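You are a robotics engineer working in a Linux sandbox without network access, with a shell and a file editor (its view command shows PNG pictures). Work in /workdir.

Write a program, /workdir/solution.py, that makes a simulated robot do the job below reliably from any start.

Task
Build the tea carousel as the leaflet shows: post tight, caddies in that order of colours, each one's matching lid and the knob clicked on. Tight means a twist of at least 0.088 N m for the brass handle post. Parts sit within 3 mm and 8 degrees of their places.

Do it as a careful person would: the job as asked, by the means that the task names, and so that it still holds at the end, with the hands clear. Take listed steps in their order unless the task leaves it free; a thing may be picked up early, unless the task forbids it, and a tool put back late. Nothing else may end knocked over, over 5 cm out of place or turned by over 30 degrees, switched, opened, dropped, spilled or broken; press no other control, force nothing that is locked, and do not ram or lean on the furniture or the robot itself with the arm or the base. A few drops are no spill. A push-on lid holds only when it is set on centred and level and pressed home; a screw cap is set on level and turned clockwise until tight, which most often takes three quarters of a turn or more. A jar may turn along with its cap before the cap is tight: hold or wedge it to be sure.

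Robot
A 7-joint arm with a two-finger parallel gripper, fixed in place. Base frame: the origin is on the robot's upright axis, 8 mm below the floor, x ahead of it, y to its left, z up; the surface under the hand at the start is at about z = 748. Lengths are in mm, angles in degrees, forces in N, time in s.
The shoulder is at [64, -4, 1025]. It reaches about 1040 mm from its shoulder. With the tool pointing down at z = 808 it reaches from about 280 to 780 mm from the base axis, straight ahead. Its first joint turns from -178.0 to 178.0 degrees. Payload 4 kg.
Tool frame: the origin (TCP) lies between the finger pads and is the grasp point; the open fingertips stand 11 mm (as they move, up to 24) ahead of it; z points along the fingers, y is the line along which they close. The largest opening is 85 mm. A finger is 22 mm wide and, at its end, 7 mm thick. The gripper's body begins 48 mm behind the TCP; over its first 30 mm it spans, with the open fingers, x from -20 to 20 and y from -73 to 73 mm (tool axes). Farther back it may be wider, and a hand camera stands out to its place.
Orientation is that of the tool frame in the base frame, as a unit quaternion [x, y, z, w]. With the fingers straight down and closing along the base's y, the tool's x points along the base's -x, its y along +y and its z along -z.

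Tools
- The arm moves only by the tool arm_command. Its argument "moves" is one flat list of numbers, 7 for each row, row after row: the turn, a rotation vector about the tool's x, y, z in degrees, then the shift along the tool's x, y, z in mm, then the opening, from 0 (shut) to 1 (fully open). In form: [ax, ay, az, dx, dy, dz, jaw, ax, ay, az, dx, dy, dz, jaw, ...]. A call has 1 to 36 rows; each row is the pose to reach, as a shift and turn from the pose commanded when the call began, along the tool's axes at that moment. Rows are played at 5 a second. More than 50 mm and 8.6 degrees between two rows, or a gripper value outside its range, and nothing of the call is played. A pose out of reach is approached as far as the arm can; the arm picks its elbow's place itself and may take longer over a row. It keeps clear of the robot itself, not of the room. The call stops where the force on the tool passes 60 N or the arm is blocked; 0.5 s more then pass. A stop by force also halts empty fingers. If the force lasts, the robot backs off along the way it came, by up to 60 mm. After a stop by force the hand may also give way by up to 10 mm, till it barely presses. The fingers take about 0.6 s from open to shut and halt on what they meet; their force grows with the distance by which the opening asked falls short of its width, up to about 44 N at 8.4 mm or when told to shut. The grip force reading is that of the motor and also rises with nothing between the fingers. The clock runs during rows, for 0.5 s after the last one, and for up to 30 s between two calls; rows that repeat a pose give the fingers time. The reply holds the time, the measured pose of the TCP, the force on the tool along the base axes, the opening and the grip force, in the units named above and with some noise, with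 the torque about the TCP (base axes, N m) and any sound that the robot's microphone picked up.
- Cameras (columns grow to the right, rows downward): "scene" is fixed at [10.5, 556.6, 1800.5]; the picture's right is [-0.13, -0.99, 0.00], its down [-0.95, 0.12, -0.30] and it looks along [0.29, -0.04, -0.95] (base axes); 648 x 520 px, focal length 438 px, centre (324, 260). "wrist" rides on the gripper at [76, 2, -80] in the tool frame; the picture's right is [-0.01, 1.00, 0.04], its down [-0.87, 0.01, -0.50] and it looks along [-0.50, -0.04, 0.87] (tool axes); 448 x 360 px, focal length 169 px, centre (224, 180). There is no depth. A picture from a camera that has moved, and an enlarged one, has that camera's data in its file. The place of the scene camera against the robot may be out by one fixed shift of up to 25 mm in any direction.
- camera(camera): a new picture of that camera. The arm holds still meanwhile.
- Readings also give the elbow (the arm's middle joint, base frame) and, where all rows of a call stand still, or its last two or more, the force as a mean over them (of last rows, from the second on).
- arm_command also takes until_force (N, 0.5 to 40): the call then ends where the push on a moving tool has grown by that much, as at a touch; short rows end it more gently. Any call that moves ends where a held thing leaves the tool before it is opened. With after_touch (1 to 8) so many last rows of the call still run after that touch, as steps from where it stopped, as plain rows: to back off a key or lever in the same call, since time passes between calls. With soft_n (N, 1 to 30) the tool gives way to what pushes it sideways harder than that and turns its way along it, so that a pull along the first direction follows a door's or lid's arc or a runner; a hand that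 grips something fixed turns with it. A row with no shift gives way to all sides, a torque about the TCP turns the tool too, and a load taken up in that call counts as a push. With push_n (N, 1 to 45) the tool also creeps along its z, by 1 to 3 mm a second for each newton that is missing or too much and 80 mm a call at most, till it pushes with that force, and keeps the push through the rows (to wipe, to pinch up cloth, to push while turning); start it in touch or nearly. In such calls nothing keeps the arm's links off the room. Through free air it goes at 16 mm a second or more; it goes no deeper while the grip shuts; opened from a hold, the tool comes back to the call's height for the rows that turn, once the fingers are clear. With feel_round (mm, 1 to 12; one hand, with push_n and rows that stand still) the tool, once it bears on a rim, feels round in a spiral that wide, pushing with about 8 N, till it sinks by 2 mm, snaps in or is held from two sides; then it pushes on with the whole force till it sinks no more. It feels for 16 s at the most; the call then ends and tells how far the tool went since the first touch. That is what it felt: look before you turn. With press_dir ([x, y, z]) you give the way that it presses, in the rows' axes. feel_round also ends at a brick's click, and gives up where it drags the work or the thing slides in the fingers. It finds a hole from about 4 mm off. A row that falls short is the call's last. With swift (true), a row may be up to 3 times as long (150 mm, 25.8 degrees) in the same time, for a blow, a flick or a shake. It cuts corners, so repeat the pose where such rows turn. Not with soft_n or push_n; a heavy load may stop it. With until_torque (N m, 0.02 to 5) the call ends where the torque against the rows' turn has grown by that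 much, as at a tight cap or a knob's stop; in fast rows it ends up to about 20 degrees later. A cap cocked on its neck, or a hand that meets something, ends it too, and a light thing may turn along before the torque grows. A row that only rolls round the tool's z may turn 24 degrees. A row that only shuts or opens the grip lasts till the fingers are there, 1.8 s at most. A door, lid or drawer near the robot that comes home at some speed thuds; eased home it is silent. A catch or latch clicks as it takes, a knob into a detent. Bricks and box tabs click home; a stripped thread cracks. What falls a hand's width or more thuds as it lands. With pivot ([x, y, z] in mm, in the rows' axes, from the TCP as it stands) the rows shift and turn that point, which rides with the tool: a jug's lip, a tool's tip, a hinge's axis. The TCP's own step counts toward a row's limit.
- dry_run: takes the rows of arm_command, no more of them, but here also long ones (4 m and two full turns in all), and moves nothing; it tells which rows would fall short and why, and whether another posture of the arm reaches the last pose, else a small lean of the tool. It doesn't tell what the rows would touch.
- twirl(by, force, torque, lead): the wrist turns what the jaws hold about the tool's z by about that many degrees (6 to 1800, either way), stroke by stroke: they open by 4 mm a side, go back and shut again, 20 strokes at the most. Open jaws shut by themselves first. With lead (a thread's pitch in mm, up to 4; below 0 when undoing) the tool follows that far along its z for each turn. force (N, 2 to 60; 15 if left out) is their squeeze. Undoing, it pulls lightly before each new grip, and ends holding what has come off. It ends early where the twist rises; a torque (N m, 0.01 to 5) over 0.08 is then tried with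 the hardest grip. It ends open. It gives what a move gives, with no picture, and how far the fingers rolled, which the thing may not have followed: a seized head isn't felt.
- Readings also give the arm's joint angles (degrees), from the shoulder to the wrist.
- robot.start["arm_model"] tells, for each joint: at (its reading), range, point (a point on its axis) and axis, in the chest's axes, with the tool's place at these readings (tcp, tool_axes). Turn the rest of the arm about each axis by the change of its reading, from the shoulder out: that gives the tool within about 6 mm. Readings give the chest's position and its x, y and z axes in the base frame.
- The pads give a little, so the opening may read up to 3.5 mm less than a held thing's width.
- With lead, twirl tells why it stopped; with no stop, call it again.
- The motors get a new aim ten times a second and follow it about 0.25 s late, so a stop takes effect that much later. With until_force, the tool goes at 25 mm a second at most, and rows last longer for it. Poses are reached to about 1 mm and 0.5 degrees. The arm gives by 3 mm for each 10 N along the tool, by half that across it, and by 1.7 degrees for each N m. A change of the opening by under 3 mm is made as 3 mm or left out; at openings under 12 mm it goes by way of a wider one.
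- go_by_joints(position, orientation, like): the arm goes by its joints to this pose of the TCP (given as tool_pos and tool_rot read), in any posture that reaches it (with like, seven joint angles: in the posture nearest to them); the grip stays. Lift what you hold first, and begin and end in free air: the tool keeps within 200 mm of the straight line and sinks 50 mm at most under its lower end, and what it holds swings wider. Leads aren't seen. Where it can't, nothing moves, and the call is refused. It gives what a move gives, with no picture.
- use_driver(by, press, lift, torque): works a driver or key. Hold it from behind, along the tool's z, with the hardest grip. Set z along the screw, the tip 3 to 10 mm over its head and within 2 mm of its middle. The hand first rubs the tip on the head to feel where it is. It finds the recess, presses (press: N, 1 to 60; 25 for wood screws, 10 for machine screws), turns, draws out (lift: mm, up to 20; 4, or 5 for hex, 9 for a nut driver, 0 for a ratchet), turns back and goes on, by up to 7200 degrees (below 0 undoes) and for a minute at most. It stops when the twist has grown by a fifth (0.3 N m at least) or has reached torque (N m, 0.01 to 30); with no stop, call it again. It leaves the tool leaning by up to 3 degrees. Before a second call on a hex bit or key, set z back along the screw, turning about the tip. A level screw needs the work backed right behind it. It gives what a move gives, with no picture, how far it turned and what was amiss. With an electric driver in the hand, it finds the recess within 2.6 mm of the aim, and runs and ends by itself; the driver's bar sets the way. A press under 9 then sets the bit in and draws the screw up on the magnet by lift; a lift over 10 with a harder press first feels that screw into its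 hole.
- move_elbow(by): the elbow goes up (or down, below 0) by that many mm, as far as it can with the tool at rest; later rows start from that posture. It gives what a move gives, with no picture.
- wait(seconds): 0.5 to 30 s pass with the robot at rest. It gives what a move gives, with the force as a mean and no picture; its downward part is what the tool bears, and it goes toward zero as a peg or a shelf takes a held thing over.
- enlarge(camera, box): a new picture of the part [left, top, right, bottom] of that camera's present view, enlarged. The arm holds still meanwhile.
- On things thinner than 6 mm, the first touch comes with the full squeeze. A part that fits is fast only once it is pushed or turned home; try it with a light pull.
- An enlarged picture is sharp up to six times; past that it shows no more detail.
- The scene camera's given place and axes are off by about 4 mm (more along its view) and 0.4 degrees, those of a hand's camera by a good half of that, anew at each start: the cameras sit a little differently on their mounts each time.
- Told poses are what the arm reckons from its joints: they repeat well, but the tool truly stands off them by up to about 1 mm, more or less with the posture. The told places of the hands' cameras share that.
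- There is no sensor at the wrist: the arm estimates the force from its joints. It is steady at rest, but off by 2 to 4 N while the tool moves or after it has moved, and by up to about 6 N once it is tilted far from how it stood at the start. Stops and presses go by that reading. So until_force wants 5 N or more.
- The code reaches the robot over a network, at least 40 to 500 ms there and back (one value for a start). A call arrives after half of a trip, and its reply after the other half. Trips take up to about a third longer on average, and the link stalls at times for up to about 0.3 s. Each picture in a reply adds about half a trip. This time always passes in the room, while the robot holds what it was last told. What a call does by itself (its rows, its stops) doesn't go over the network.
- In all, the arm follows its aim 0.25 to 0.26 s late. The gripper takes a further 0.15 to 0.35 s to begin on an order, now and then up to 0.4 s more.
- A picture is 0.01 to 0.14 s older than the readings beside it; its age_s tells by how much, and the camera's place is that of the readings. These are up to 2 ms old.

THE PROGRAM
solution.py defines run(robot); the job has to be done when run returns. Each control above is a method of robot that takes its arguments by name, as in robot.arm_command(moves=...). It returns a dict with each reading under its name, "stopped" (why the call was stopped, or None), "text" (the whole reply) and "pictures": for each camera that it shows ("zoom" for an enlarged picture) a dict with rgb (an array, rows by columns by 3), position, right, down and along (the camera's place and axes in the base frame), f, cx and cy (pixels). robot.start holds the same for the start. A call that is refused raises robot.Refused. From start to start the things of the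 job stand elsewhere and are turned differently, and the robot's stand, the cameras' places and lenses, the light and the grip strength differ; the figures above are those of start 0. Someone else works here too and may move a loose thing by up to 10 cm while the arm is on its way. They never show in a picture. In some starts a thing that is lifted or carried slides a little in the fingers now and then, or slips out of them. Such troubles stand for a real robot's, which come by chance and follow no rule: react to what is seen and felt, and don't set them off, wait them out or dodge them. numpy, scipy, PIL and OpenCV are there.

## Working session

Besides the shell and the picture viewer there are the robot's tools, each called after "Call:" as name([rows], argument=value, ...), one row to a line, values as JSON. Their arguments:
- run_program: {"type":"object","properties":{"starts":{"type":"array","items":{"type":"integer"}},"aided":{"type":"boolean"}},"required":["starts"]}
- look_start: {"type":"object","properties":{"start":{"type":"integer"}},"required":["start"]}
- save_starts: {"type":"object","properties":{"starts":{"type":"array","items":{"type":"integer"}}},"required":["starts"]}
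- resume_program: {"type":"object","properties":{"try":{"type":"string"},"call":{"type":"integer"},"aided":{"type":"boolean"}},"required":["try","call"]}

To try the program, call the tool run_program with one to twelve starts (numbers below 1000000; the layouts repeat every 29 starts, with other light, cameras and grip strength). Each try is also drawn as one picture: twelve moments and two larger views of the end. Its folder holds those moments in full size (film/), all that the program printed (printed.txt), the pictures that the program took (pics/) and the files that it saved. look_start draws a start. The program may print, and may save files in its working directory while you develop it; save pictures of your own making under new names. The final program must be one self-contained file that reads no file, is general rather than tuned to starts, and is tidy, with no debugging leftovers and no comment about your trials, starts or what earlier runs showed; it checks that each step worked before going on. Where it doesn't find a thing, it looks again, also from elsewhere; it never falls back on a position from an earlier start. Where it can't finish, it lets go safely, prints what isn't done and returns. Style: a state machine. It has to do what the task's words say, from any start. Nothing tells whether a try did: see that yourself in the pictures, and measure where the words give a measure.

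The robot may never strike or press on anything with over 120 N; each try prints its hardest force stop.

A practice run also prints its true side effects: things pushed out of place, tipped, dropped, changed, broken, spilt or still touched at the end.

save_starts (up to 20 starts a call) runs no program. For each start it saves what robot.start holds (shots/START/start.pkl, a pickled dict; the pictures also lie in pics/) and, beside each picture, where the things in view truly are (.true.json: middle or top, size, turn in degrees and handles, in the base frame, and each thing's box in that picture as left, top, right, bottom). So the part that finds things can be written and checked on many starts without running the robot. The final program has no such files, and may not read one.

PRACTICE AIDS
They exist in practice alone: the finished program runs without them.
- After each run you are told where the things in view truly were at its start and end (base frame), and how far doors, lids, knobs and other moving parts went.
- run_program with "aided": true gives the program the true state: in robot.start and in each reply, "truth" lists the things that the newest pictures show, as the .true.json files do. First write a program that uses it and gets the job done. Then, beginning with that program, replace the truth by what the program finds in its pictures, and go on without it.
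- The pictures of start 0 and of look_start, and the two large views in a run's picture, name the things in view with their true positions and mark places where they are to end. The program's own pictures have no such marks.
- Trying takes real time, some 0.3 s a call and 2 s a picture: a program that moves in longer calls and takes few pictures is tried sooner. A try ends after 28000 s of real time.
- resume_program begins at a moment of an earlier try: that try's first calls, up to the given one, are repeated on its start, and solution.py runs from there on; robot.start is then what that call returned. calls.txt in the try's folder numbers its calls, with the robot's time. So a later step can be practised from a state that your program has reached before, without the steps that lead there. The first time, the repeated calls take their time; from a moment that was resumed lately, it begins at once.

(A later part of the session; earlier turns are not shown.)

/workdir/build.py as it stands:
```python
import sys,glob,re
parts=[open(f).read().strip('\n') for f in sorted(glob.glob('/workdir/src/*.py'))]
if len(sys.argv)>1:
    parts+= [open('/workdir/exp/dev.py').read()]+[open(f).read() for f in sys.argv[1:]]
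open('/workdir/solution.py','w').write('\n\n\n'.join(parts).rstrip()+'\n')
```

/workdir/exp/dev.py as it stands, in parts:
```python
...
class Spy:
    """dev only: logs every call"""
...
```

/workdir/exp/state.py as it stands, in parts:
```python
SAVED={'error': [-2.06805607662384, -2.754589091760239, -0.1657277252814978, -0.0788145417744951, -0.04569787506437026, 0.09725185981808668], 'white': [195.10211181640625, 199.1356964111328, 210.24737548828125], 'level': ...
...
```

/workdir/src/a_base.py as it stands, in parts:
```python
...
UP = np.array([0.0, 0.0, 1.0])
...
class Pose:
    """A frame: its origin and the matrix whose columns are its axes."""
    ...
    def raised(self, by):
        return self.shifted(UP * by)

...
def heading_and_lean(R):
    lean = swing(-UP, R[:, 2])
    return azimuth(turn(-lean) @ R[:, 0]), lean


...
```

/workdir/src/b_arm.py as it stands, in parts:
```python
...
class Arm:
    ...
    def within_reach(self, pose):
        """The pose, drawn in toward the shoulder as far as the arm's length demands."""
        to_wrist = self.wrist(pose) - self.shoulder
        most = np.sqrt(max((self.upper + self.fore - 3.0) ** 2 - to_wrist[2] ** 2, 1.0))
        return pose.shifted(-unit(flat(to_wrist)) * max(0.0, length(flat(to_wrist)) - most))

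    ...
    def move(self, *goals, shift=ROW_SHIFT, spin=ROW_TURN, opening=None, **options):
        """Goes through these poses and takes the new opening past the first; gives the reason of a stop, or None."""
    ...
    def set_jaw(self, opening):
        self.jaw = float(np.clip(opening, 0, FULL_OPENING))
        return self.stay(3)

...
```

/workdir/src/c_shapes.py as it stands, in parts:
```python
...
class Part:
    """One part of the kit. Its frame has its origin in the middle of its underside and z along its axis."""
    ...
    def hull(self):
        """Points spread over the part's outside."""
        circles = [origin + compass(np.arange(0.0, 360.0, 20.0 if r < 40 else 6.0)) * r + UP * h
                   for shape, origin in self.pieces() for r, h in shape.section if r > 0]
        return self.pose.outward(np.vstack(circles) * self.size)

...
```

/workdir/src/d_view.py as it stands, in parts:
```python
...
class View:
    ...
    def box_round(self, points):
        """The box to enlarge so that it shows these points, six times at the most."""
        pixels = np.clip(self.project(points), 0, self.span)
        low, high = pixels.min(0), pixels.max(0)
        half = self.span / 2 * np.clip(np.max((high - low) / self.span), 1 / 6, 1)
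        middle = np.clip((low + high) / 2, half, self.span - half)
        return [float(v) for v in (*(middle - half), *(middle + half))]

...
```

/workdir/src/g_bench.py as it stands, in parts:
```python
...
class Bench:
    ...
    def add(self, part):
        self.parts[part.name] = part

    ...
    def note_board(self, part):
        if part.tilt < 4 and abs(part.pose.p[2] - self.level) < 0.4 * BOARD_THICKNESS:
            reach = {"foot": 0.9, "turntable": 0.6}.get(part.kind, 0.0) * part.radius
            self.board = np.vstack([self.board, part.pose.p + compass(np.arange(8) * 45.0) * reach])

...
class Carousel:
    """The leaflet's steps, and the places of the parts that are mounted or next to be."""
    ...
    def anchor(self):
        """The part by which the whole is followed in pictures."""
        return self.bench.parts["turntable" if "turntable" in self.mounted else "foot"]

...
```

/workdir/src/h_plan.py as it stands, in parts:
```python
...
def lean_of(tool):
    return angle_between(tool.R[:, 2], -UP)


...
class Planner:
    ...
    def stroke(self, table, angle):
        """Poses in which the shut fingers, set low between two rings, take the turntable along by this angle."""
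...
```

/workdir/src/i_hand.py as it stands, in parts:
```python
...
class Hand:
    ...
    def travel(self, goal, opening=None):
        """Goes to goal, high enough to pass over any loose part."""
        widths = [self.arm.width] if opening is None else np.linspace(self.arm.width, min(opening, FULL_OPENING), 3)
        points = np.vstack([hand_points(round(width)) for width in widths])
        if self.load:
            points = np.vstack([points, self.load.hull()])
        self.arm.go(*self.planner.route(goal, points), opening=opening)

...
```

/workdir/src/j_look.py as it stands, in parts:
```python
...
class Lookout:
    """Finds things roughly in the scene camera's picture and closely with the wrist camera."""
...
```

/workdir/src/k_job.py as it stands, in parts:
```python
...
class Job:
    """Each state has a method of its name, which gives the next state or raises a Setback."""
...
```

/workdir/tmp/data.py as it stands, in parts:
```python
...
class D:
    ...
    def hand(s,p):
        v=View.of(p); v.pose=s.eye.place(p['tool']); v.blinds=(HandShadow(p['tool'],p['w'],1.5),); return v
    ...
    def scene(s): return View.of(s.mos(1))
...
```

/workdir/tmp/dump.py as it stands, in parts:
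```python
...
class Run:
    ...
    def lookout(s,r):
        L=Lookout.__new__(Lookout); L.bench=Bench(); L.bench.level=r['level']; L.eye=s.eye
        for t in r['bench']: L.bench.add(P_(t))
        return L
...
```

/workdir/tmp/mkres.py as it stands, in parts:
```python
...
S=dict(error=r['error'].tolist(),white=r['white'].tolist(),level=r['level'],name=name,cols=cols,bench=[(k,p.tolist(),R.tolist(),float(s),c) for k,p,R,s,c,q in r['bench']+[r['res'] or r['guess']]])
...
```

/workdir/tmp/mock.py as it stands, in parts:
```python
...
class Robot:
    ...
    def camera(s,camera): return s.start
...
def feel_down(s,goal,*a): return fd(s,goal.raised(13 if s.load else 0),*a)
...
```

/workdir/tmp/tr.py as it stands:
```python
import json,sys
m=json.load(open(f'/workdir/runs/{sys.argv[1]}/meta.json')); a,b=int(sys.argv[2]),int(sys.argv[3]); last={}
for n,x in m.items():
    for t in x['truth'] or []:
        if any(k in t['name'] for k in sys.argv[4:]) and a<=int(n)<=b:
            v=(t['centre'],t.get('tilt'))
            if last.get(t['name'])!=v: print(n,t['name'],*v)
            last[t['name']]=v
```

```bash
cd /workdir && tmp/calls 026_start73 792 803 260 | sed 's/\[stops so far: [0-9]*\]//' | cut -c1-220; python3 tmp/tr.py 026_start73 790 803 "wooden turntable" "white tea caddy" "red tea caddy" "black tea caddy"; tmp/say 026_start73 follow | grep " 794 \| 802 \| 843 "; python3 tmp/dump.py 026_start73 -3 794 802 1014 1081 1124 1125
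```

```text
792 m7} t 1906.7 p [211.4,645.3,883.8] F [-0.63,0.03,-0.8] Mz 0.37 w 53.5 0.0 q [63,68,-66,45,66,92,76] 
793 m10} t 1910.0 p [202.9,607.4,972.8] F [-0.66,-0.12,0.99] Mz 0.12 w 85.2 0.0 q [49,56,-74,66,60,82,51] 
796 m16} t 1916.5 p [276.4,542.4,887.1] F [-0.63,-0.07,1.42] Mz 0.21 w 0.0 30.1 q [29,52,-64,92,57,49,-20] 
797 m3} t 1917.8 p [276.4,542.5,887.4] F [-0.6,-0.12,1.55] Mz 0.23 w 0.0 30.8 q [29,52,-64,92,57,49,-20] 
798 m18,uf7.0} t 1922.1 p [276.5,542.0,818.5] F [-1.3,-0.42,1.79] Mz 0.15 w 0.0 30.5 q [32,56,-57,96,63,41,-25] 
799 m35,uf14} t 1930.1 p [374.8,601.0,817.6] F [-0.8,-2.93,3.15] Mz 0.08 w 0.0 29.8 q [40,80,-77,35,54,88,83] 
800 m7} t 1932.2 p [372.9,602.4,887.0] F [-0.61,0.89,0.19] Mz 0.12 w 0.0 29.7 q [42,76,-76,28,51,95,84] 
801 m12} t 1936.4 p [202.5,606.9,973.0] F [-0.81,-0.32,1.12] Mz 0.04 w 85.2 0.1 q [49,56,-74,66,61,82,50] 
803 m36} t 1947.6 p [521.7,505.3,842.1] F [-0.9,-0.1,0.5] Mz 0.11 w 63.2 0.0 q [39,67,-32,37,30,82,-133] 
794 wooden turntable [280.0, 644.0, 804.0] 0
794 red tea caddy [249.0, 703.0, 821.0] 0
794 white tea caddy [244.0, 587.0, 821.0] 0
794 black tea caddy [311.0, 584.0, 821.0] 0
802 wooden turntable [279.0, 644.0, 804.0] 0
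802 red tea caddy [213.0, 655.0, 821.0] 0
802 white tea caddy [303.0, 582.0, 821.0] 0
802 black tea caddy [344.0, 635.0, 821.0] 0
follow 794 turntable [279.9,643.3,779.8] t0.0 q0.54 e620 d [-0.2,-0.3,0.0] spin -0.0 |[-0.1,-0.7,-0.5] t0
follow 802 turntable [278.9,644.1,779.6] t0.0 q0.48 e487 d [-1.0,0.7,-0.2] spin -6.5 |[-0.1,0.1,-0.6] t0
follow 843 turntable [278.7,643.9,779.9] t0.0 q0.56 e651 d [-0.3,0.3,0.4] spin -4.6 |[0.7,-0.1,-0.4] t0
```

View /workdir/tmp/a.png

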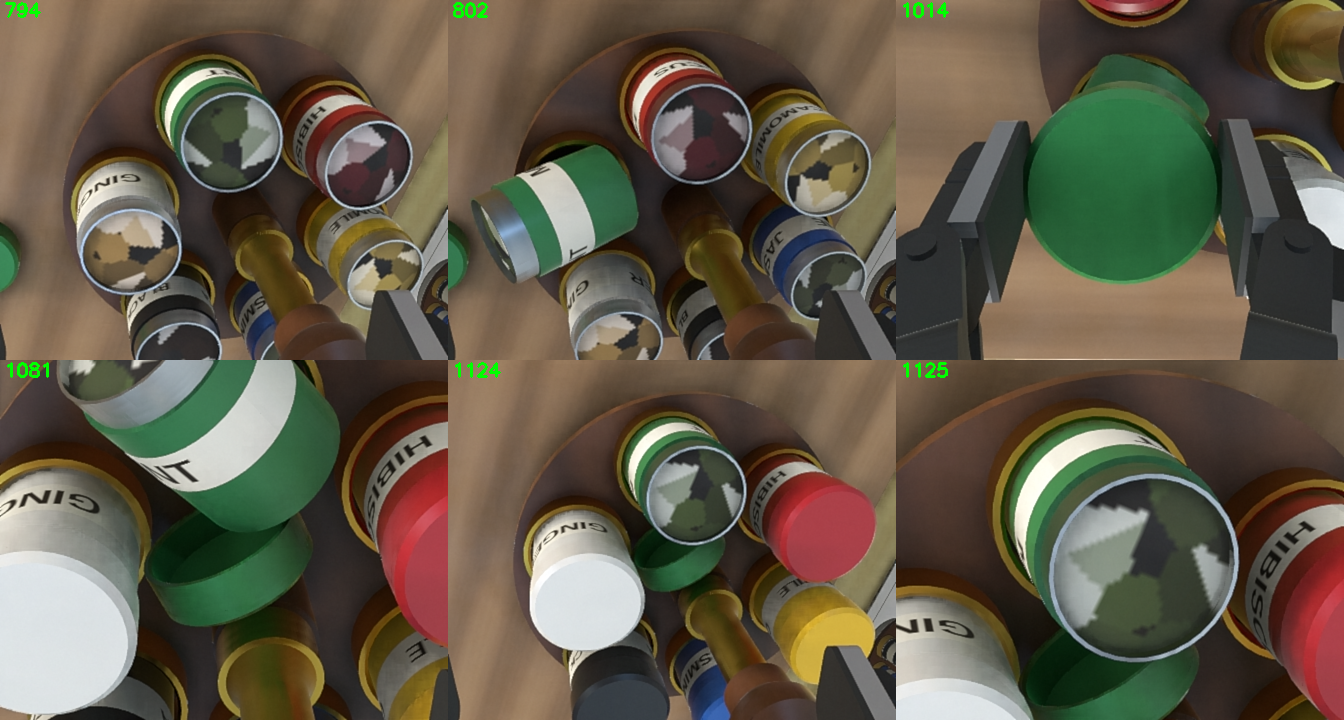

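```bash
cd /workdir && cat tmp/moved.py | head -30; python3 tmp/moved.py 026_start73 026_start58 026_start60 026_start63 026_start70 | cut -c1-170 | head -60; grep -n "^79[5-9] \|^80[01] " runs/026_start73/log.txt | cut -c1-100; python3 - <<'E'
import json
m=json.load(open('/workdir/runs/026_start73/meta.json'))
for n in ('794','795'): print([(t['name'],t['centre'],t['tilt'],t['yaw']) for t in m[n]['truth'] if 'green tea' in t['name']])
E
```

```text
import json,sys,re,numpy as np
for name in sys.argv[1:]:
    d=f'/workdir/runs/{name}'; meta=json.load(open(d+'/meta.json')); st=[]
    for l in open(d+'/log.txt'):
        m=re.match(r'# STATE (\w+) (.*) n (\d+) t',l)
        if m: st.append((int(m[3]),m[1],m[2]))
    last={}
    for n,m in meta.items():
        n=int(n); s=([x for x in st if x[0]<n] or [(0,'','')])[-1]
        for t in m['truth'] or []:
            w=t['name'].split(); k=(w[0]+' '+w[-1]) if w[-1] in('lid','caddy') else w[-1]
            if k in last:
                n0,c0,s0=last[k]; dd=np.linalg.norm(np.subtract(t['centre'],c0)[:2])
                tt=last.get('turntable',(0,[0,0,0]))[1]; on=np.linalg.norm(np.subtract(t['centre'],tt)[:2])<70
                if dd>6 and not on and not (k==s[2] and s[1] in('MOUNT','PUT_ASIDE','CHECK')): print(name,k,f'{n0}({s0[1]} {s0[2]})->{n}({s[1]} {s[2]})',c0,t['centre'],'d',round(dd),'tilt',t['tilt'])
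            last[k]=(n,t['centre'],s)
026_start73 foot 121(PICK foot)->128(PULL foot) [287.0, 666.0, 796.0] [279.0, 643.0, 796.0] d 24 tilt 0
026_start73 yellow caddy 596(LIFT yellow caddy)->602(RECOVER yellow caddy) [535.0, 336.0, 799.0] [483.0, 305.0, 765.0] d 61 tilt 90
026_start73 green caddy 596(LIFT yellow caddy)->602(RECOVER yellow caddy) [491.0, 263.0, 774.0] [492.0, 257.0, 774.0] d 6 tilt 0
026_start73 blue lid 596(LIFT yellow caddy)->602(RECOVER yellow caddy) [462.0, 384.0, 758.0] [456.0, 431.0, 758.0] d 47 tilt 0
026_start73 green caddy 795(CHECK green caddy)->802(TURN red lid) [213.0, 646.0, 821.0] [236.0, 580.0, 823.0] d 70 tilt 65
026_start73 green caddy 835(PRESS red lid)->843(TURN yellow lid) [234.0, 580.0, 823.0] [318.0, 578.0, 823.0] d 84 tilt 65
026_start73 green caddy 874(PRESS yellow lid)->882(TURN blue lid) [317.0, 577.0, 823.0] [356.0, 653.0, 823.0] d 85 tilt 65
026_start73 green caddy 915(PRESS blue lid)->924(TURN black lid) [356.0, 651.0, 823.0] [318.0, 712.0, 823.0] d 72 tilt 65
026_start73 green caddy 957(PRESS black lid)->965(TURN white lid) [319.0, 711.0, 823.0] [235.0, 710.0, 823.0] d 84 tilt 65
026_start73 green caddy 997(PRESS white lid)->1006(TURN green lid) [236.0, 710.0, 823.0] [201.0, 648.0, 823.0] d 71 tilt 65
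026_start70 bearing 126(LIFT bearing)->132(RECOVER bearing) [0.0, 623.0, 772.0] [34.0, 612.0, 747.0] d 36 tilt 0
026_start70 white caddy 210(MOUNT post)->236(RECOVER post) [158.0, 503.0, 773.0] [151.0, 502.0, 773.0] d 7 tilt 0
026_start70 post 210(MOUNT post)->236(RECOVER post) [292.0, 532.0, 889.0] [124.0, 634.0, 784.0] d 197 tilt 0
026_start70 white lid 663(LIFT white lid)->669(RECOVER white lid) [505.0, 299.0, 775.0] [399.0, 403.0, 750.0] d 148 tilt 0
1198:795 enlarge {'camera': 'wrist', 'box': [180.73, 120.66, 255.4, 180.66]}
1202:796 arm_c {'moves': 16} t 1916.5 p [276.4, 542.4, 887.1] F [-0.63, -0.07, 1.42] M [-0.04, 0.03,
1203:797 arm_c {'moves': 3} t 1917.8 p [276.4, 542.5, 887.4] F [-0.6, -0.12, 1.55] M [-0.04, 0.05, 0
1204:798 arm_c {'moves': 18, 'until_force': 7.0} t 1922.1 p [276.5, 542.0, 818.5] F [-1.3, -0.42, 1.
1205:799 arm_c {'moves': 35, 'until_force': 14} t 1930.1 p [374.8, 601.0, 817.6] F [-0.8, -2.93, 3.1
1206:800 arm_c {'moves': 7} t 1932.2 p [372.9, 602.4, 887.0] F [-0.61, 0.89, 0.19] M [0.05, 0.14, 0.
1207:801 arm_c {'moves': 12} t 1936.4 p [202.5, 606.9, 973.0] F [-0.81, -0.32, 1.12] M [0.28, -0.05,
[('green tea caddy', [213.0, 646.0, 821.0], 0, -44.0)]
[('green tea caddy', [213.0, 646.0, 821.0], 0, -44.0)]
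```

```bash
cd /workdir && cat > exp/x73.py <<'E'

def run(robot):
    robot=Spy(robot); robot.start['pictures']={**robot.camera(camera='scene')['pictures']}
    Lookout.__init__=_li; J=Job(robot); S=SAVED; B=J.bench; arm=J.arm; J.eye.error=np.array(S['error']); J.eye.white=np.array(S['white']); B.level=S['level']
    for k,p,R,s,c in S['bench']: q=Part(k,Pose(np.array(p),np.array(R)),s,c); B.add(q); B.note_board(q)
    C=J.carousel=Carousel(B,S['cols']); J.name=S['name']; J.done=C.steps[:C.steps.index(J.name)]; B.mounted+=J.done
    def look(w):
        r=robot.enlarge(camera='scene',box=J.lookout.scene.box_round(C.anchor.hull()*1.0+UP*100)); print(w,arm.pose.p,arm.force,[(t['name'][:5],t['centre'],t['tilt']) for t in r['truth'] if 'green tea' in t['name'] or 'turntable' in t['name'] or 'white tea' in t['name']])
    poses=J.planner.stroke(C.anchor,60); print([(p.p.round(1).tolist(),np.round(heading_and_lean(p.R)[0]),round(lean_of(p))) for p in poses[::4]])
    look('start'); J.hand.travel(arm.within_reach(poses[0].raised(70)), opening=0.0); look('over'); arm.set_jaw(0); J.hand.feel_down(poses[0],4.8); look('down')
    if STEPS:
        for p in poses[1:]: arm.move(p,shift=6,spin=4,until_force=14); look('step')
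    else: arm.move(*poses, shift=6, spin=4, until_force=14); look('swept')
    arm.move(arm.within_reach(arm.pose.raised(70)), shift=20); look('up')
STEPS=True
E
python3 tmp/mkres.py 026_start73 795 exp/x73.py
```

```text
red lid
```

Call:
resume_program(try="026_start73", call=793, aided=true)

```text
start 73: the program ran to its end; ended at 1942 s after 26 calls; force stops 0; side effects: none; picture: runs/031_start73/film.png
truly, at the start (base frame, mm): marble carousel foot middle [287.0, 666.0, 796.0], turned -51.0 degrees; steel bearing middle [23.0, 714.0, 754.0], turned -82.0 degrees; wooden turntable middle [151.0, 806.0, 774.0], turned -8.0 degrees; blue tea caddy middle [396.0, 454.0, 782.0], turned -139.0 degrees; yellow tea caddy middle [535.0, 336.0, 774.0], turned -137.0 degrees; red tea caddy middle [375.0, 583.0, 782.0], turned -94.0 degrees; green tea caddy middle [491.0, 263.0, 774.0], turned 77.0 degrees; white tea caddy middle [475.0, 619.0, 782.0], turned 72.0 degrees; black tea caddy middle [100.0, 532.0, 778.0], turned 19.0 degrees; brass handle post middle [187.0, 534.0, 763.0], turned 52.0 degrees; wooden knob middle [-19.0, 668.0, 767.0], turned -29.0 degrees; blue caddy lid middle [462.0, 385.0, 758.0], turned -6.0 degrees; yellow caddy lid middle [399.0, 319.0, 758.0], turned -59.0 degrees; red caddy lid middle [522.0, 506.0, 758.0], turned -21.0 degrees; green caddy lid middle [260.0, 486.0, 758.0], turned 50.0 degrees; white caddy lid middle [630.0, 420.0, 750.0], turned 135.0 degrees
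truly, at the end (base frame, mm): wooden turntable middle [279.0, 644.0, 804.0], turned 54.0 degrees; blue tea caddy middle [319.0, 699.0, 821.0], turned -89.0 degrees; yellow tea caddy middle [252.0, 706.0, 821.0], turned -153.0 degrees; red tea caddy middle [212.0, 652.0, 821.0], turned 133.0 degrees; green tea caddy middle [239.0, 591.0, 821.0], turned 11.0 degrees; white tea caddy middle [305.0, 583.0, 821.0], turned 80.0 degrees; black tea caddy middle [345.0, 639.0, 821.0], turned -76.0 degrees; brass handle post middle [279.0, 644.0, 872.0], turned 83.0 degrees; wooden knob middle [279.0, 644.0, 921.0], turned -141.0 degrees; yellow caddy lid middle [399.0, 319.0, 758.0], turned -59.0 degrees; red caddy lid middle [522.0, 506.0, 758.0], turned -21.0 degrees; green caddy lid middle [260.0, 486.0, 758.0], turned 50.0 degrees; white caddy lid middle [630.0, 420.0, 750.0], turned 135.0 degrees; black caddy lid middle [331.0, 365.0, 757.0], turned 46.0 degrees; tea carousel board middle [264.0, 630.0, 746.0], turned -39.0 degrees; tea carousel leaflet middle [502.0, 823.0, 874.0], turned -39.0 degrees
[([276.7, 541.7, 818.0], np.float64(88.0), 20), ([333.7, 557.0, 818.0], np.float64(122.0), 20), ([373.0, 602.3, 818.0], np.float64(156.0), 20)]
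start [202.9 607.4 973. ] [-0.66 -0.12  0.99] [('woode', [280.0, 644.0, 804.0], 0), ('green', [213.0, 646.0, 821.0], 0), ('white', [244.0, 587.0, 821.0], 0)]
over [276.5 542.6 887.3] [-0.77 -0.27  2.13] [('woode', [280.0, 644.0, 804.0], 0), ('green', [213.0, 646.0, 821.0], 0), ('white', [244.0, 587.0, 821.0], 0)]
down [276.9 541.8 818.1] [-1.32 -0.29  1.81] [('woode', [280.0, 644.0, 804.0], 0), ('green', [213.0, 646.0, 821.0], 0), ('white', [244.0, 587.0, 821.0], 0)]
step [290.5 541.9 817.9] [-1.02 -0.85  1.72] [('woode', [280.0, 644.0, 804.0], 0), ('green', [213.0, 646.0, 821.0], 0), ('white', [244.0, 587.0, 821.0], 0)]
step [306.3 544.2 818. ] [-2.69 -2.78  2.06] [('woode', [279.0, 644.0, 804.0], 0), ('green', [213.0, 640.0, 821.0], 0), ('white', [249.0, 584.0, 821.0], 0)]
step [320.8 549.4 818.2] [-2.16 -3.96  1.74] [('woode', [279.0, 644.0, 804.0], 0), ('green', [214.0, 631.0, 821.0], 0), ('white', [258.0, 581.0, 821.0], 0)]
step [333.9 556.8 818.1] [-1.91 -4.53  2.66] [('woode', [279.0, 644.0, 804.0], 0), ('green', [217.0, 622.0, 821.0], 0), ('white', [267.0, 578.0, 821.0], 0)]
step [346.7 566.4 818.4] [-0.26 -2.75  1.58] [('woode', [279.0, 644.0, 804.0], 0), ('green', [221.0, 613.0, 821.0], 0), ('white', [277.0, 577.0, 821.0], 0)]
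step [357.1 576.8 817.6] [-0.34 -3.8   1.3 ] [('woode', [279.0, 644.0, 804.0], 0), ('green', [226.0, 605.0, 821.0], 0), ('white', [287.0, 578.0, 821.0], 0)]
step [366.  588.7 818.2] [ 0.31 -3.56  1.23] [('woode', [279.0, 645.0, 804.0], 0), ('green', [232.0, 598.0, 821.0], 0), ('white', [295.0, 580.0, 821.0], 0)]
step [373.  602.  818.2] [ 1.41 -3.81  2.52] [('woode', [279.0, 644.0, 804.0], 0), ('green', [239.0, 591.0, 821.0], 0), ('white', [305.0, 583.0, 821.0], 0)]
up [370.6 603.8 887.8] [-1.31 -0.13  0.65] [('woode', [279.0, 644.0, 804.0], 0), ('green', [239.0, 591.0, 821.0], 0), ('white', [305.0, 583.0, 821.0], 0)]
```

```bash
cd /workdir && sed -i 's/^STEPS=True/STEPS=False/' exp/x73.py && sed -i "s/shift=20); look('up')/shift=20); look('up'); C.spin(60); J.lookout.look_at(C.anchor,15); look('view')/" exp/x73.py && python3 tmp/mkres.py 026_start73 795 exp/x73.py
```

```text
red lid
```

Call:
resume_program(try="026_start73", call=793, aided=true)

```text
start 73: the program ran to its end; ended at 1937 s after 15 calls; force stops 0; side effects: none; picture: runs/032_start73/film.png
truly, at the start (base frame, mm): marble carousel foot middle [287.0, 666.0, 796.0], turned -51.0 degrees; steel bearing middle [23.0, 714.0, 754.0], turned -82.0 degrees; wooden turntable middle [151.0, 806.0, 774.0], turned -8.0 degrees; blue tea caddy middle [396.0, 454.0, 782.0], turned -139.0 degrees; yellow tea caddy middle [535.0, 336.0, 774.0], turned -137.0 degrees; red tea caddy middle [375.0, 583.0, 782.0], turned -94.0 degrees; green tea caddy middle [491.0, 263.0, 774.0], turned 77.0 degrees; white tea caddy middle [475.0, 619.0, 782.0], turned 72.0 degrees; black tea caddy middle [100.0, 532.0, 778.0], turned 19.0 degrees; brass handle post middle [187.0, 534.0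, 763.0], turned 52.0 degrees; wooden knob middle [-19.0, 668.0, 767.0], turned -29.0 degrees; blue caddy lid middle [462.0, 385.0, 758.0], turned -6.0 degrees; yellow caddy lid middle [399.0, 319.0, 758.0], turned -59.0 degrees; red caddy lid middle [522.0, 506.0, 758.0], turned -21.0 degrees; green caddy lid middle [260.0, 486.0, 758.0], turned 50.0 degrees; white caddy lid middle [630.0, 420.0, 750.0], turned 135.0 degrees
truly, at the end (base frame, mm): wooden turntable middle [279.0, 644.0, 804.0], turned 52.0 degrees; blue tea caddy middle [321.0, 697.0, 821.0], turned -92.0 degrees; yellow tea caddy middle [255.0, 707.0, 821.0], turned -156.0 degrees; red tea caddy middle [213.0, 655.0, 821.0], turned 131.0 degrees; green tea caddy middle [237.0, 593.0, 821.0], turned 8.0 degrees; white tea caddy middle [302.0, 582.0, 821.0], turned 77.0 degrees; black tea caddy middle [345.0, 635.0, 821.0], turned -79.0 degrees; brass handle post middle [279.0, 644.0, 872.0], turned 83.0 degrees; wooden knob middle [279.0, 644.0, 921.0], turned -141.0 degrees; blue caddy lid middle [456.0, 431.0, 758.0], turned -3.0 degrees; yellow caddy lid middle [399.0, 319.0, 758.0], turned -59.0 degrees; red caddy lid middle [522.0, 506.0, 758.0], turned -21.0 degrees; green caddy lid middle [260.0, 486.0, 758.0], turned 50.0 degrees; white caddy lid middle [630.0, 420.0, 750.0], turned 135.0 degrees; black caddy lid middle [331.0, 364.0, 757.0], turned 46.0 degrees; tea carousel board middle [264.0, 630.0, 746.0], turned -39.0 degrees
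[([276.7, 541.7, 818.0], np.float64(88.0), 20), ([333.7, 557.0, 818.0], np.float64(122.0), 20), ([373.0, 602.3, 818.0], np.float64(156.0), 20)]
start [202.9 607.4 973. ] [-0.66 -0.12  0.99] [('woode', [280.0, 644.0, 804.0], 0), ('green', [213.0, 646.0, 821.0], 0), ('white', [244.0, 587.0, 821.0], 0)]
over [276.  542.8 887.9] [-0.77 -0.24  2.19] [('woode', [280.0, 644.0, 804.0], 0), ('green', [213.0, 646.0, 821.0], 0), ('white', [244.0, 587.0, 821.0], 0)]
down [277.1 542.1 817.6] [-1.59 -0.19  1.68] [('woode', [280.0, 644.0, 804.0], 0), ('green', [213.0, 646.0, 821.0], 0), ('white', [244.0, 587.0, 821.0], 0)]
swept [375.1 600.8 818.4] [ 0.87 -3.14  1.37] [('woode', [279.0, 644.0, 804.0], 0), ('green', [237.0, 593.0, 821.0], 0), ('white', [302.0, 582.0, 821.0], 0)]
up [372.3 601.5 888.3] [-1.36  0.01  0.94] [('woode', [279.0, 644.0, 804.0], 0), ('green', [237.0, 593.0, 821.0], 0), ('white', [302.0, 582.0, 821.0], 0)]
view [203.2 607.6 972.8] [-0.58 -0.29  0.85] [('woode', [279.0, 644.0, 804.0], 0), ('green', [237.0, 593.0, 821.0], 0), ('white', [302.0, 582.0, 821.0], 0)]
```

```bash
cd /workdir; sed -n 108,200p src/g_bench.py; sed -n 1,175p src/c_shapes.py
```

```text
    def out_from_under(self, part):
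        """The level shift after which the turntable no longer hangs over the part."""
        table = self.parts["turntable"] if "turntable" in self.mounted else None
        if table is None or part.lowest > table.lowest:
            return np.zeros(3)
        nearest = np.linalg.norm((part.hull() - table.pose.p)[:, :2], axis=1).min()
        return unit(flat(part.middle - table.pose.p)) * max(0.0, table.radius + 3 - nearest)

    def free_spots(self, part, shoulder, site):
        """Places on the board where the part can wait, clear of the carousel's site; the best come first."""
        places = grid(flat(site) + UP * self.level, 400, 8).reshape(-1, 3)
        places = places[self.inside_board(places) > 6]
        things = [thing for thing in (*self.others(part.name), self.leaflet, self.clutter) if thing]
        room = np.linalg.norm((places - site)[:, :2], axis=1) - SHAPES["turntable"].radius * part.size - 4
        room = reduce(np.minimum, [thing.distance(places + UP * 4) for thing in things], room) - part.extent
        merit = np.minimum(room, 40) - 0.3 * np.maximum(np.linalg.norm((places - shoulder)[:, :2], axis=1) - 660, 0)
        spots = []
        for index in np.argsort(-merit):
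            if len(spots) == 6:
                break
            if room[index] > -6 and all(length(flat(places[index] - spot)) > 35 for spot in spots + self.blocked):
                spots.append(places[index])
        return spots


@dataclass
class Joint:
    """How a part sits on the one below it: at this height of that one, after sliding on for this length."""
    base: str
    height: float
    entry: float
    proud: float = 0.0  # how much higher it rests until it is screwed or pressed home


JOINTS = {"bearing": Joint("foot", 18.0, 68.0), "turntable": Joint("foot", 27.0, 59.0),
          "post": Joint("turntable", 45.5, 13.5, 2.2), "knob": Joint("post", 70.0, 10.0, 1.5),
          "caddy": Joint("turntable", 8.0, 14.0), "lid": Joint("caddy", 50.0, 10.0, 1.5)}


def kind_of(name):
    return name.split()[-1]


class Carousel:
    """The leaflet's steps, and the places of the parts that are mounted or next to be."""

    def __init__(self, bench, colours):
        self.bench, self.colours = bench, colours
        self.steps = ["bearing", "turntable", "post", "knob",
                      *(f"{colour} {kind}" for kind in ("caddy", "lid") for colour in colours)]
        self.mounted = bench.mounted

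    @property
    def anchor(self):
        """The part by which the whole is followed in pictures."""
        return self.bench.parts["turntable" if "turntable" in self.mounted else "foot"]

    def base(self, name):
        kind = kind_of(name)
        return self.bench.parts[name.replace("lid", "caddy") if kind == "lid" else JOINTS[kind].base]

    def seat(self, name, base=None):
        """The named part in its place."""
        base, (colour, _, kind) = base or self.base(name), name.rpartition(" ")
        place = Pose(UP * JOINTS[kind].height * base.size, np.eye(3))
        if kind == "caddy":
            place = place.shifted([RING_CIRCLE * base.size, 0, 0]).turned(-UP * 60 * self.colours.index(colour), 0)
        return Part(kind, base.pose @ place, base.size, colour)

    def follow(self, anchor):
        """Moves all that is mounted along with the anchor."""
        anchor = anchor.at(Pose(anchor.pose.p, turn(swing(anchor.axis, UP)) @ anchor.pose.R))
        self.bench.add(anchor)
        if anchor.kind == "turntable":
            self.bench.add(Part("foot", anchor.pose.raised(-JOINTS["turntable"].height * anchor.size), anchor.size))
        for name in self.mounted[1:]:
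            if name != "turntable":
                self.bench.add(self.seat(name))

    def spin(self, angle):
        self.follow(self.anchor.at(self.anchor.pose.turned(UP * angle, self.anchor.pose.p)))

    def riders(self):
        return [self.bench.parts[name] for name in self.mounted if kind_of(name) in ("caddy", "lid")]

# ---------------------------------------------------------------- shapes of the parts and of the hand

class Lathe:
    """A turned shape, given by its section: corners (radius, height), anticlockwise."""

    CELL, RIM = 0.25, 12.0

    def __init__(self, *section, skin=(), faint=()):
        self.section = np.array(section, float)
        self.skin = skin    # the sides of the section that show the part's own colour
        self.faint = faint  # the corners that make no clear edge in a picture
        self.radius, self.height = self.section.max(0)
        size = (np.array([self.height + 2 * self.RIM, self.radius + self.RIM]) / self.CELL).astype(int)
        solid = np.zeros(size, np.uint8)
        cv2.fillPoly(solid, [np.round((self.section + [0, self.RIM]) / self.CELL).astype(np.int32)], 1)
        depth = np.maximum(ndimage.distance_transform_edt(solid) - 1, 0)
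        self.field = (ndimage.distance_transform_edt(1 - solid) - depth) * self.CELL

    def distance(self, points):
        """The distance of points from the surface, below 0 inside."""
        r, h = np.hypot(points[..., 0], points[..., 1]), points[..., 2]
        near_r = np.minimum(r, self.radius + self.RIM - 1)
        near_h = np.clip(h, 1 - self.RIM, self.height + self.RIM - 1)
        cell = ((near_h + self.RIM) / self.CELL + 0.5).astype(int), (near_r / self.CELL + 0.5).astype(int)
        return self.field[cell] + np.hypot(r - near_r, h - near_h)

    def sides(self):
        return zip(self.section, np.roll(self.section, -1, 0))

    def outline(self, eye, spacing):
        """Points and tangents of the creases and of the silhouette as seen from eye."""
        points, tangents = [], []
        for index, ((r, h), (r2, h2)) in enumerate(self.sides()):
            if r > 0 and index not in self.faint:
                angles = np.linspace(0, 360, int(max(12, 2 * np.pi * r / spacing)), endpoint=False)
                points.append(compass(angles) * r + UP * h)
                tangents.append(compass(angles + 90))
            if h2 - h > 2 and r > 0:
                cosine = (r + (r - r2) / (h2 - h) * (h - eye[2])) / max(np.hypot(*eye[:2]), 1e-6)
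                if abs(cosine) < 1:
                    steps = np.linspace(0.12, 0.88, int(max(2, (h2 - h) / spacing)))[:, None]
                    for out in compass(azimuth(eye) + np.degrees(np.arccos(cosine)) * np.array([1, -1])):
                        run = out * (r2 - r) + UP * (h2 - h)
                        points.append(out * r + UP * h + steps * run)
                        tangents.append(np.tile(unit(run), (len(steps), 1)))
        return np.vstack(points), np.vstack(tangents)

    def surface(self, sides):
        """Points spread over these sides of the section, and the normals there."""
        points, normals = [], []
        out = compass(np.arange(0.0, 360.0, 12.0))
        for index, (a, b) in enumerate(self.sides()):
            if index in sides:
                along = unit(b - a)
                for t in np.linspace(0.2, 0.8, int(np.clip(length(b - a) / 4, 2, 6))):
                    r, h = a + (b - a) * t
                    points.append(out * r + UP * h)
                    normals.append(out * along[1] - UP * along[0])
        return np.vstack(points), np.vstack(normals)


# The kit's proportions. Its size is measured at each start.
SHAPES = {
    "foot": Lathe((0, 0), (70, 0), (70, 15.2), (67, 18), (5.4, 18), (5.15, 73), (3.7, 73.5), (4, 84.5), (3, 86),
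                  (0, 86), skin=(3,), faint=(6, 7)),
    "bearing": Lathe((5.7, 0), (26, 0), (26, 8), (6.95, 8), (5.7, 6.8), skin=(0, 2)),
    "turntable": Lathe((5.4, 0), (92, 0), (92, 8), (15, 8), (15, 44), (5.7, 44), skin=(2,)),
    "ring": Lathe((22.6, 8), (25.7, 8), (25.7, 22), (23.8, 22), (22.6, 20.6), faint=(0, 1)),
    "post": Lathe((5.3, 0), (14, 0), (14, 15), (12, 15), (9, 23), (9, 70), (4, 70), (4, 79), (3, 80), (0, 80),
                  (0, 14.5), (4.3, 14.5), (4.3, 1.1), skin=(1, 4), faint=(4,)),
    "knob": Lathe((5, 0), (13, 0), (13, 10.5), (17, 16), (17, 25), (11, 31), (0, 31), (0, 11), (5, 11),
                  skin=(1, 3, 4, 5)),
    "caddy": Lathe((0, 0), (22, 0), (22.2, 23.7), (22.2, 40), (22, 50), (20.5, 50), (20.5, 60), (19.5, 60),
                   (19.5, 54), (0, 54), skin=(0, 1, 3), faint=(8,)),
    "lid": Lathe((21, 0), (23, 0), (23, 13.5), (21, 15.5), (0, 15.5), (0, 11), (21, 11), skin=(1, 3, 5)),
}
SHAPES["plate"] = SHAPES["turntable"]  # the turntable without its rings
RING_CIRCLE = 62.0

# Colours of faces turned up, as shares of the marble's white; LIGHTS is what other faces keep of them.
PAINTS = {"red": (0.86, 0.35, 0.37), "yellow": (1.10, 0.97, 0.39), "green": (0.33, 0.69, 0.47),
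          "blue": (0.31, 0.50, 0.87), "white": (1.10, 1.12, 1.14), "black": (0.30, 0.31, 0.33)}
SIDE_PAINTS = {"red": (0.78, 0.29, 0.24), "yellow": (0.98, 0.78, 0.24), "green": (0.35, 0.53, 0.33),
               "blue": (0.33, 0.42, 0.68), "white": (1.00, 1.00, 0.96), "black": (0.29, 0.26, 0.20)}
MATERIALS = {"foot": (1.0, 1.0, 1.0), "bearing": (0.60, 0.73, 0.84), "turntable": (0.39, 0.30, 0.25),
             "post": (0.63, 0.55, 0.20), "knob": (0.39, 0.30, 0.25)}
LIGHTS = np.array([(1.15, 1.15, 1.15), (0.95, 0.95, 0.95), (0.75, 0.75, 0.75), (0.82, 0.77, 0.72), (0.65, 0.57, 0.50),
                   (0.55, 0.53, 0.50)])


@dataclass(eq=False)
class Part:
    """One part of the kit. Its frame has its origin in the middle of its underside and z along its axis."""
    kind: str
    pose: Pose
    size: float
    colour: str = ""
    quality: float = 0.0  # how well a picture bears out this pose, from 0 to 1
    outline_seen: float = 0.0  # the length of the edges on which that rests
    shade: tuple = None  # its colour as that picture shows it

    @property
    def name(self):
        return f"{self.colour} {self.kind}".strip()

    @property
    def shape(self):
        return SHAPES[self.kind]

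    @property
    def axis(self):
        return self.pose.R[:, 2]

    @property
    def tilt(self):
        return angle_between(self.axis, UP)

    @property
    def radius(self):
        return self.shape.radius * self.size

    @property
    def height(self):
        return self.shape.height * self.size

    @property
    def extent(self):
        return float(np.hypot(self.radius, self.height / 2))

    @property
    def middle(self):
        return self.on_axis(self.shape.height / 2)

    @property
    def top(self):
        return self.on_axis(self.shape.height)

    @property
    def lowest(self):
        r, h = self.shape.section.T * self.size
        return float(self.pose.p[2] + np.min(h * self.axis[2] - r * np.hypot(*self.axis[:2])))

    def on_axis(self, height):
        return self.pose.p + self.axis * height * self.size

    def hull(self):
        """Points spread over the part's outside."""
        circles = [origin + compass(np.arange(0.0, 360.0, 20.0 if r < 40 else 6.0)) * r + UP * h
                   for shape, origin in self.pieces() for r, h in shape.section if r > 0]
        return self.pose.outward(np.vstack(circles) * self.size)

    def at(self, pose):
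        return replace(self, pose=pose)

    def flipped(self):
        return self.at(self.pose.turned(across(self.axis)[0] * 180, self.middle))

    def resting(self, axis, place):
        """The part with this axis, its middle over place and its lowest point at place's height."""
        part = self.at(Pose(np.zeros(3), turn(swing(self.axis, axis)) @ self.pose.R))
        return part.at(part.pose.shifted(place - flat(part.middle) - UP * part.lowest))

    def pieces(self):
        """The turned shapes that make up the part, each with its origin in the part's unscaled frame."""
        yield self.shape, np.zeros(3)
        if self.kind == "turntable":
            for out in compass(np.arange(6) * 60.0):
                yield SHAPES["ring"], out * RING_CIRCLE

    def distance(self, points):
        own = self.pose.inward(points) / self.size
        return np.min([shape.distance(own - origin) for shape, origin in self.pieces()], 0) * self.size

    def hides(self, points, eye):
        """Which points lie behind this part as seen from eye."""
```

```bash
cd /workdir && tmp/say 026_start70 | sed -n '/PICK post/,/SCREW post/p' | grep -v "^plan" | cut -c1-130; tmp/calls 026_start70 209 235 300 | sed 's/stopped in row/SR/; s/; the commanded.*//' | cut -c1-230; python3 tmp/tr.py 026_start70 190 270 "wooden turntable" "tea carousel board"
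```

```text
PICK post n 76 t 154.3 real 382
refit 78 post [245.7,437.4,757.5] t95.0 q0.55 e113 d [-0.3,-0.1,-0.3] |[0.1,0.7,-0.1] t95
LIFT post n 81 t 170.9 real 397
refit 83 post [244.9,437.8,781.3] t95.1 q0.62 e131 d [-0.7,-0.1,-0.5] |[-0.7,0.1,-1.4] t95
PUT_ASIDE post n 83 t 172.7 real 400
id 90 g0.62 t95 -> post [507.9,374.0,757.4] t95.4 q0.52 e102 d 2.7 |[-0.4,0.4,-0.4] t95
id 92 g0.52 t95 -> post [507.6,373.7,756.5] t95.0 q0.54 e112 d 0.8 |[-0.7,0.0,-1.0] t95
CHOOSE post n 92 t 194.2 real 423
PICK bearing n 92 t 194.2 real 423
refit 95 bearing [-0.9,624.0,741.6] t0.1 q0.65 e139 d [-0.4,-0.3,-0.5] |[0.1,0.0,-1.3] t0
LIFT bearing n 98 t 208.6 real 439
SETBACK LIFT bearing stopped in row 6: the held thing left the tool; the commanded pose is now the measured one
RECOVER bearing n 99 t 210.1 real 442
id 104 g0.65 t0 -> bearing [-0.1,624.0,742.3] t0.2 q0.73 e168 d 1.9 |[-0.1,-0.0,-0.6] t0
follow 106 foot [291.9,531.0,743.7] t0.0 q0.64 e498 d [0.5,0.4,-0.1] spin -0.0 |[0.9,1.0,0.9] t0
SEARCH bearing n 106 t 221.5 real 449
CHOOSE bearing n 119 t 234.5 real 467
PICK bearing n 119 t 234.5 real 467
refit 121 bearing [-0.2,623.3,741.6] t0.2 q0.67 e145 d [-0.1,-0.7,-0.7] |[-0.2,-0.7,-1.3] t0
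LIFT bearing n 124 t 250.4 real 481
refit 126 bearing [0.1,622.9,766.9] t0.3 q0.62 e106 d [0.1,-0.5,0.2] |[0.1,-0.1,-1.0] t0
MOUNT bearing n 126 t 252.2 real 483
SETBACK MOUNT bearing stopped in row 7: the held thing left the tool; the commanded pose is now the measured one
RECOVER bearing n 127 t 254.4 real 485
id 132 g0.62 t1 -> bearing [91.7,592.0,748.5] t3.4 q0.03 e-77 d 8.0 | nothing
follow 134 foot [291.6,530.4,743.5] t0.0 q0.69 e550 d [-0.3,-0.6,-0.2] spin 0.0 |[0.6,0.4,0.6] t0
SEARCH bearing n 134 t 264.4 real 492
id 149 g0.92 t0 -> bearing [34.6,612.0,742.3] t0.1 q0.68 e151 d 4.1 |[0.6,0.0,-0.6] t0
CHOOSE bearing n 149 t 282.6 real 512
PICK bearing n 149 t 282.6 real 512
refit 151 bearing [34.7,611.3,741.7] t0.1 q0.66 e144 d [0.1,-0.7,-0.7] |[0.7,-0.7,-1.2] t0
LIFT bearing n 153 t 295.5 real 523
refit 155 bearing [34.7,611.3,766.6] t0.3 q0.63 e104 d [0.1,-0.3,0.1] |[-0.3,-0.8,-0.3] t0
MOUNT bearing n 155 t 297.2 real 526
refit 157 bearing [291.8,529.8,849.0] t0.4 q0.69 e120 d [-0.1,-0.2,-0.1] |[-0.2,-1.1,-0.9] t0
refit 157 foot [291.7,530.1,743.4] t0.0 q0.62 e188 d [0.0,-0.2,-0.1] |[0.7,0.2,0.5] t0
CHECK bearing n 164 t 314.5 real 549
follow 166 foot [291.5,530.6,743.3] t0.0 q0.67 e516 d [-0.2,0.2,-0.1] spin 0.0 |[-0.5,-0.4,0.5] t0
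refit 167 bearing [291.9,530.8,761.8] t0.2 q0.70 e135 d [0.4,0.2,-0.0] |[-0.1,-0.2,-1.1] t0
CHOOSE bearing n 167 t 317.2 real 552
PICK turntable n 167 t 317.2 real 552
refit 169 turntable [191.4,692.2,741.4] t0.2 q0.63 e1087 d [0.3,-0.4,-0.4] |[0.3,0.2,-1.0] t0
LIFT turntable n 172 t 329.0 real 565
refit 174 turntable [191.6,691.8,766.6] t0.2 q0.65 e924 d [-0.3,-0.3,0.3] |[-0.4,-0.3,-0.8] t0
MOUNT turntable n 174 t 330.8 real 569
refit 176 turntable [291.2,530.7,849.8] t0.4 q0.61 e829 d [0.0,-0.0,-0.1] |[0.2,-0.2,-0.6] t0
CHECK turntable n 183 t 350.0 real 596
follow 185 turntable [291.2,531.2,770.3] t0.0 q0.62 e1400 d [-0.2,0.6,-0.1] spin 0.2 |[0.2,1.2,-1.1] t0
refit 186 turntable [291.1,531.1,770.3] t0.2 q0.63 e1413 d [-0.1,-0.1,0.1] |[0.1,1.1,-1.1] t0
CHOOSE turntable n 186 t 352.9 real 600
PICK post n 186 t 352.9 real 600
refit 188 post [508.4,373.9,758.1] t95.9 q0.44 e59 d [0.6,0.1,0.5] |[0.2,0.2,-0.1] t95
LIFT post n 191 t 374.1 real 620
refit 193 post [509.8,374.1,777.7] t94.7 q0.53 e93 d [-0.1,0.0,0.2] |[1.4,-0.7,-4.7] t95
PUT_ASIDE post n 193 t 375.8 real 626
id 201 g0.53 t0 -> post [118.6,635.7,740.3] t0.3 q0.77 e213 d 4.5 |[0.8,0.9,-2.6] t0
CHOOSE post n 201 t 400.3 real 650
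PICK post n 201 t 400.3 real 650
refit 203 post [117.5,635.2,741.0] t0.2 q0.77 e212 d [-1.1,-0.6,0.7] |[-0.5,-0.0,-1.9] t0
LIFT post n 206 t 414.3 real 661
refit 208 post [117.5,634.7,765.8] t0.4 q0.69 e169 d [-0.0,-0.7,-0.2] |[-0.6,-0.6,-1.2] t0
MOUNT post n 208 t 416.1 real 663
refit 210 post [291.5,531.9,847.0] t0.3 q0.63 e147 d [0.5,0.1,-2.3] |[-0.4,0.1,-0.9] t0
refit 210 turntable [290.5,530.7,770.1] t0.1 q0.60 e580 d [-0.7,-0.5,-0.2] |[-0.5,0.7,-1.4] t0
SETBACK MOUNT post the post does not go on
RECOVER post n 227 t 489.5 real 855
id 236 g0.63 t0 -> post [124.1,633.3,740.7] t0.2 q0.73 e202 d 3.8 |[0.1,-0.9,-2.3] t0
follow 241 turntable [266.1,537.2,770.2] t0.0 q0.60 e1301 d [-25.0,6.0,-0.1] spin 1.1 |[0.1,0.2,-1.2] t0
SEARCH post n 241 t 515.2 real 887
CHOOSE post n 253 t 525.3 real 899
PICK post n 253 t 525.3 real 899
refit 256 post [124.1,633.4,741.1] t0.3 q0.74 e204 d [0.0,0.1,0.4] |[0.2,-0.8,-1.9] t0
LIFT post n 259 t 541.1 real 911
refit 261 post [123.9,633.3,766.0] t0.3 q0.70 e172 d [0.6,-0.2,-0.2] |[0.0,-0.9,-2.0] t0
MOUNT post n 261 t 542.9 real 913
refit 263 post [266.6,537.9,842.1] t0.1 q0.64 e146 d [0.0,0.0,0.0] |[0.6,-1.1,-0.8] t0
MOUNT post n 263 t 546.2 real 919
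refit 265 post [266.3,537.1,849.3] t0.1 q0.59 e125 d [0.1,0.0,0.3] |[0.4,-0.9,-0.7] t0
refit 265 turntable [266.1,536.8,770.4] t0.0 q0.61 e591 d [-0.0,-0.4,0.2] |[0.1,-0.2,-1.0] t0
CHECK post n 272 t 562.4 real 936
follow 274 turntable [266.0,537.0,770.0] t0.0 q0.58 e1181 d [-0.1,-0.2,-0.2] spin -0.1 |[0.0,0.0,-1.5] t0
refit 275 post [266.2,536.0,819.2] t0.7 q0.60 e145 d [0.1,-1.1,2.5] |[0.1,-1.5,-3.8] t0
SCREW post n 275 t 564.5 real 939
209 m12} t 419.4 p [291.7,532.3,909.7] F [0.47,0.68,-1.96] Mz 0.0 w 21.7 95.2 q [69,43,5,68,-3,69,-50] 
211 m3} t 420.9 p [291.0,530.8,903.4] F [0.67,-0.23,-1.35] Mz 0.06 w 21.7 95.1 q [69,43,5,70,-3,67,-50] 
212 m3} t 422.1 p [289.6,530.5,899.7] F [0.03,0.22,-0.99] Mz 0.05 w 21.7 94.8 q [69,43,5,70,-3,67,-50] 
213 m3} t 423.3 p [291.1,531.1,898.3] F [-0.83,0.37,-0.91] Mz 0.03 w 21.7 95.3 q [69,43,5,70,-3,67,-50] 
214 m3} t 424.4 p [289.6,530.0,895.4] F [-0.78,0.05,-0.22] Mz -0.08 w 21.7 95.2 q [69,44,4,70,-4,67,-50] 
215 m11,uf7.0} t 426.8 p [291.0,530.4,885.0] F [-1.0,-0.2,0.5] Mz 0.0 w 21.7 94.6 q [69,44,5,71,-3,65,-50] ["SR 9: FORCE
216 m7,uf7.0} t 428.3 p [291.0,530.4,885.0] F [-0.8,-0.5,0.6] Mz 0.03 w 21.7 94.1 q [69,44,5,71,-3,65,-50] ["SR 5: FORCE
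217 m6,push_n: 9,feel_round: 3,press_dir: [-0.01,-0.0,1.0]} t 437.5 p [283.3,535.5,885.3] F [-0.42,-1.65,6.97] Mz -0.13 w 21.7 94.9 q [70,44,4,71,-3,65,-51] [the tool went since the first touch: [-7.5,4.9,0.1]]
218 m3} t 438.6 p [283.3,535.5,885.3] F [-0.8,0.03,-2.5] Mz -0.14 w 21.7 95.0 q [70,44,4,71,-3,65,-51] 
219 m7,uf7.0} t 440.2 p [283.3,535.5,885.3] F [-1.0,-0.5,-0.7] Mz -0.14 w 21.7 94.9 q [70,44,4,71,-3,65,-51] ["SR 5: FORCE
220 m6,push_n: 9,feel_round: 3,press_dir: [-0.01,0.0,1.0]} t 457.4 p [274.8,536.7,885.6] F [-1.0,-0.45,6.41] Mz -0.25 w 21.7 94.6 q [71,44,5,72,-3,64,-54] [the tool went since the first touch: [-8.4,1.1,0.2]]
221 m3} t 458.5 p [275.2,537.5,885.4] F [3.51,-3.48,0.28] Mz -0.27 w 21.7 94.9 q [71,44,4,71,-3,64,-53] 
222 m7,uf7.0} t 460.1 p [275.1,537.8,885.4] F [0.2,0.9,-0.6] Mz -0.24 w 21.7 94.6 q [70,44,4,71,-3,65,-53] ["SR 5: FORCE
223 m6,push_n: 9,feel_round: 3,press_dir: [-0.01,0.0,1.0]} t 468.5 p [267.3,542.9,885.4] F [0.8,-0.3,6.04] Mz -0.12 w 21.7 94.8 q [71,44,4,70,-3,65,-54] [the tool went since the first touch: [-7.8,5.2,0.1]]
224 m3} t 469.6 p [267.3,542.9,885.5] F [-2.1,-1.34,-0.94] Mz -0.11 w 21.7 95.3 q [71,44,4,70,-3,65,-54] 
225 m7,uf7.0} t 471.2 p [267.4,542.9,885.5] F [-0.8,-0.8,0.3] Mz -0.29 w 21.7 94.4 q [71,44,4,70,-3,65,-54] ["SR 5: FORCE
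226 m6,push_n: 9,feel_round: 3,press_dir: [-0.01,-0.0,1.0]} t 488.3 p [265.0,544.6,885.6] F [-0.73,0.02,6.76] Mz -0.02 w 21.7 94.8 q [71,44,3,70,-2,65,-50] [the tool went since the first touch: [-2.4,1.6,0.2]]
227 m3} t 489.5 p [265.0,544.3,885.7] F [-3.82,4.22,-2.35] Mz -0.16 w 21.7 95.0 q [71,44,2,71,-2,65,-50] 
228 m4} t 490.8 p [265.0,544.2,885.7] F [-3.82,4.02,-2.44] Mz -0.13 w 21.7 94.6 q [71,44,2,71,-2,65,-50] 
229 m6} t 492.6 p [267.9,541.3,906.1] F [-1.43,0.34,-1.44] Mz 0.01 w 21.7 94.4 q [70,43,2,69,-2,67,-50] 
230 m17} t 496.7 p [122.2,634.6,841.1] F [-0.19,-0.21,-0.59] Mz 0.03 w 21.7 94.6 q [79,56,-14,56,12,69,-1] 
231 m23,uf7.0} t 500.9 p [123.1,635.8,806.4] F [-0.8,-0.7,2.6] Mz 0.13 w 21.7 94.3 q [79,58,-13,58,12,64,-1] ["SR 18: FORCE
232 m9,uf7.0} t 502.4 p [123.1,635.3,806.3] F [-0.3,-0.7,2.0] Mz 0.07 w 21.7 95.1 q [79,58,-13,58,12,64,-1] ["SR 5: FORCE
233 m3} t 503.9 p [123.0,635.4,806.3] F [-0.24,0.29,1.01] Mz 0.06 w 27.7 0.4 q [79,58,-13,58,13,65,-1] 
234 m8} t 506.1 p [122.8,635.1,861.8] F [-0.24,0.37,-0.68] Mz -0.13 w 27.4 0.0 q [79,55,-14,55,12,72,0] 
235 m7} t 508.1 p [113.3,647.2,906.0] F [-0.05,0.66,-0.54] Mz -0.21 w 85.1 0.1 q [81,55,-13,46,10,80,-6] 
193 wooden turntable [291.0, 530.0, 794.0] 0
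236 wooden turntable [266.0, 537.0, 794.0] 0
```

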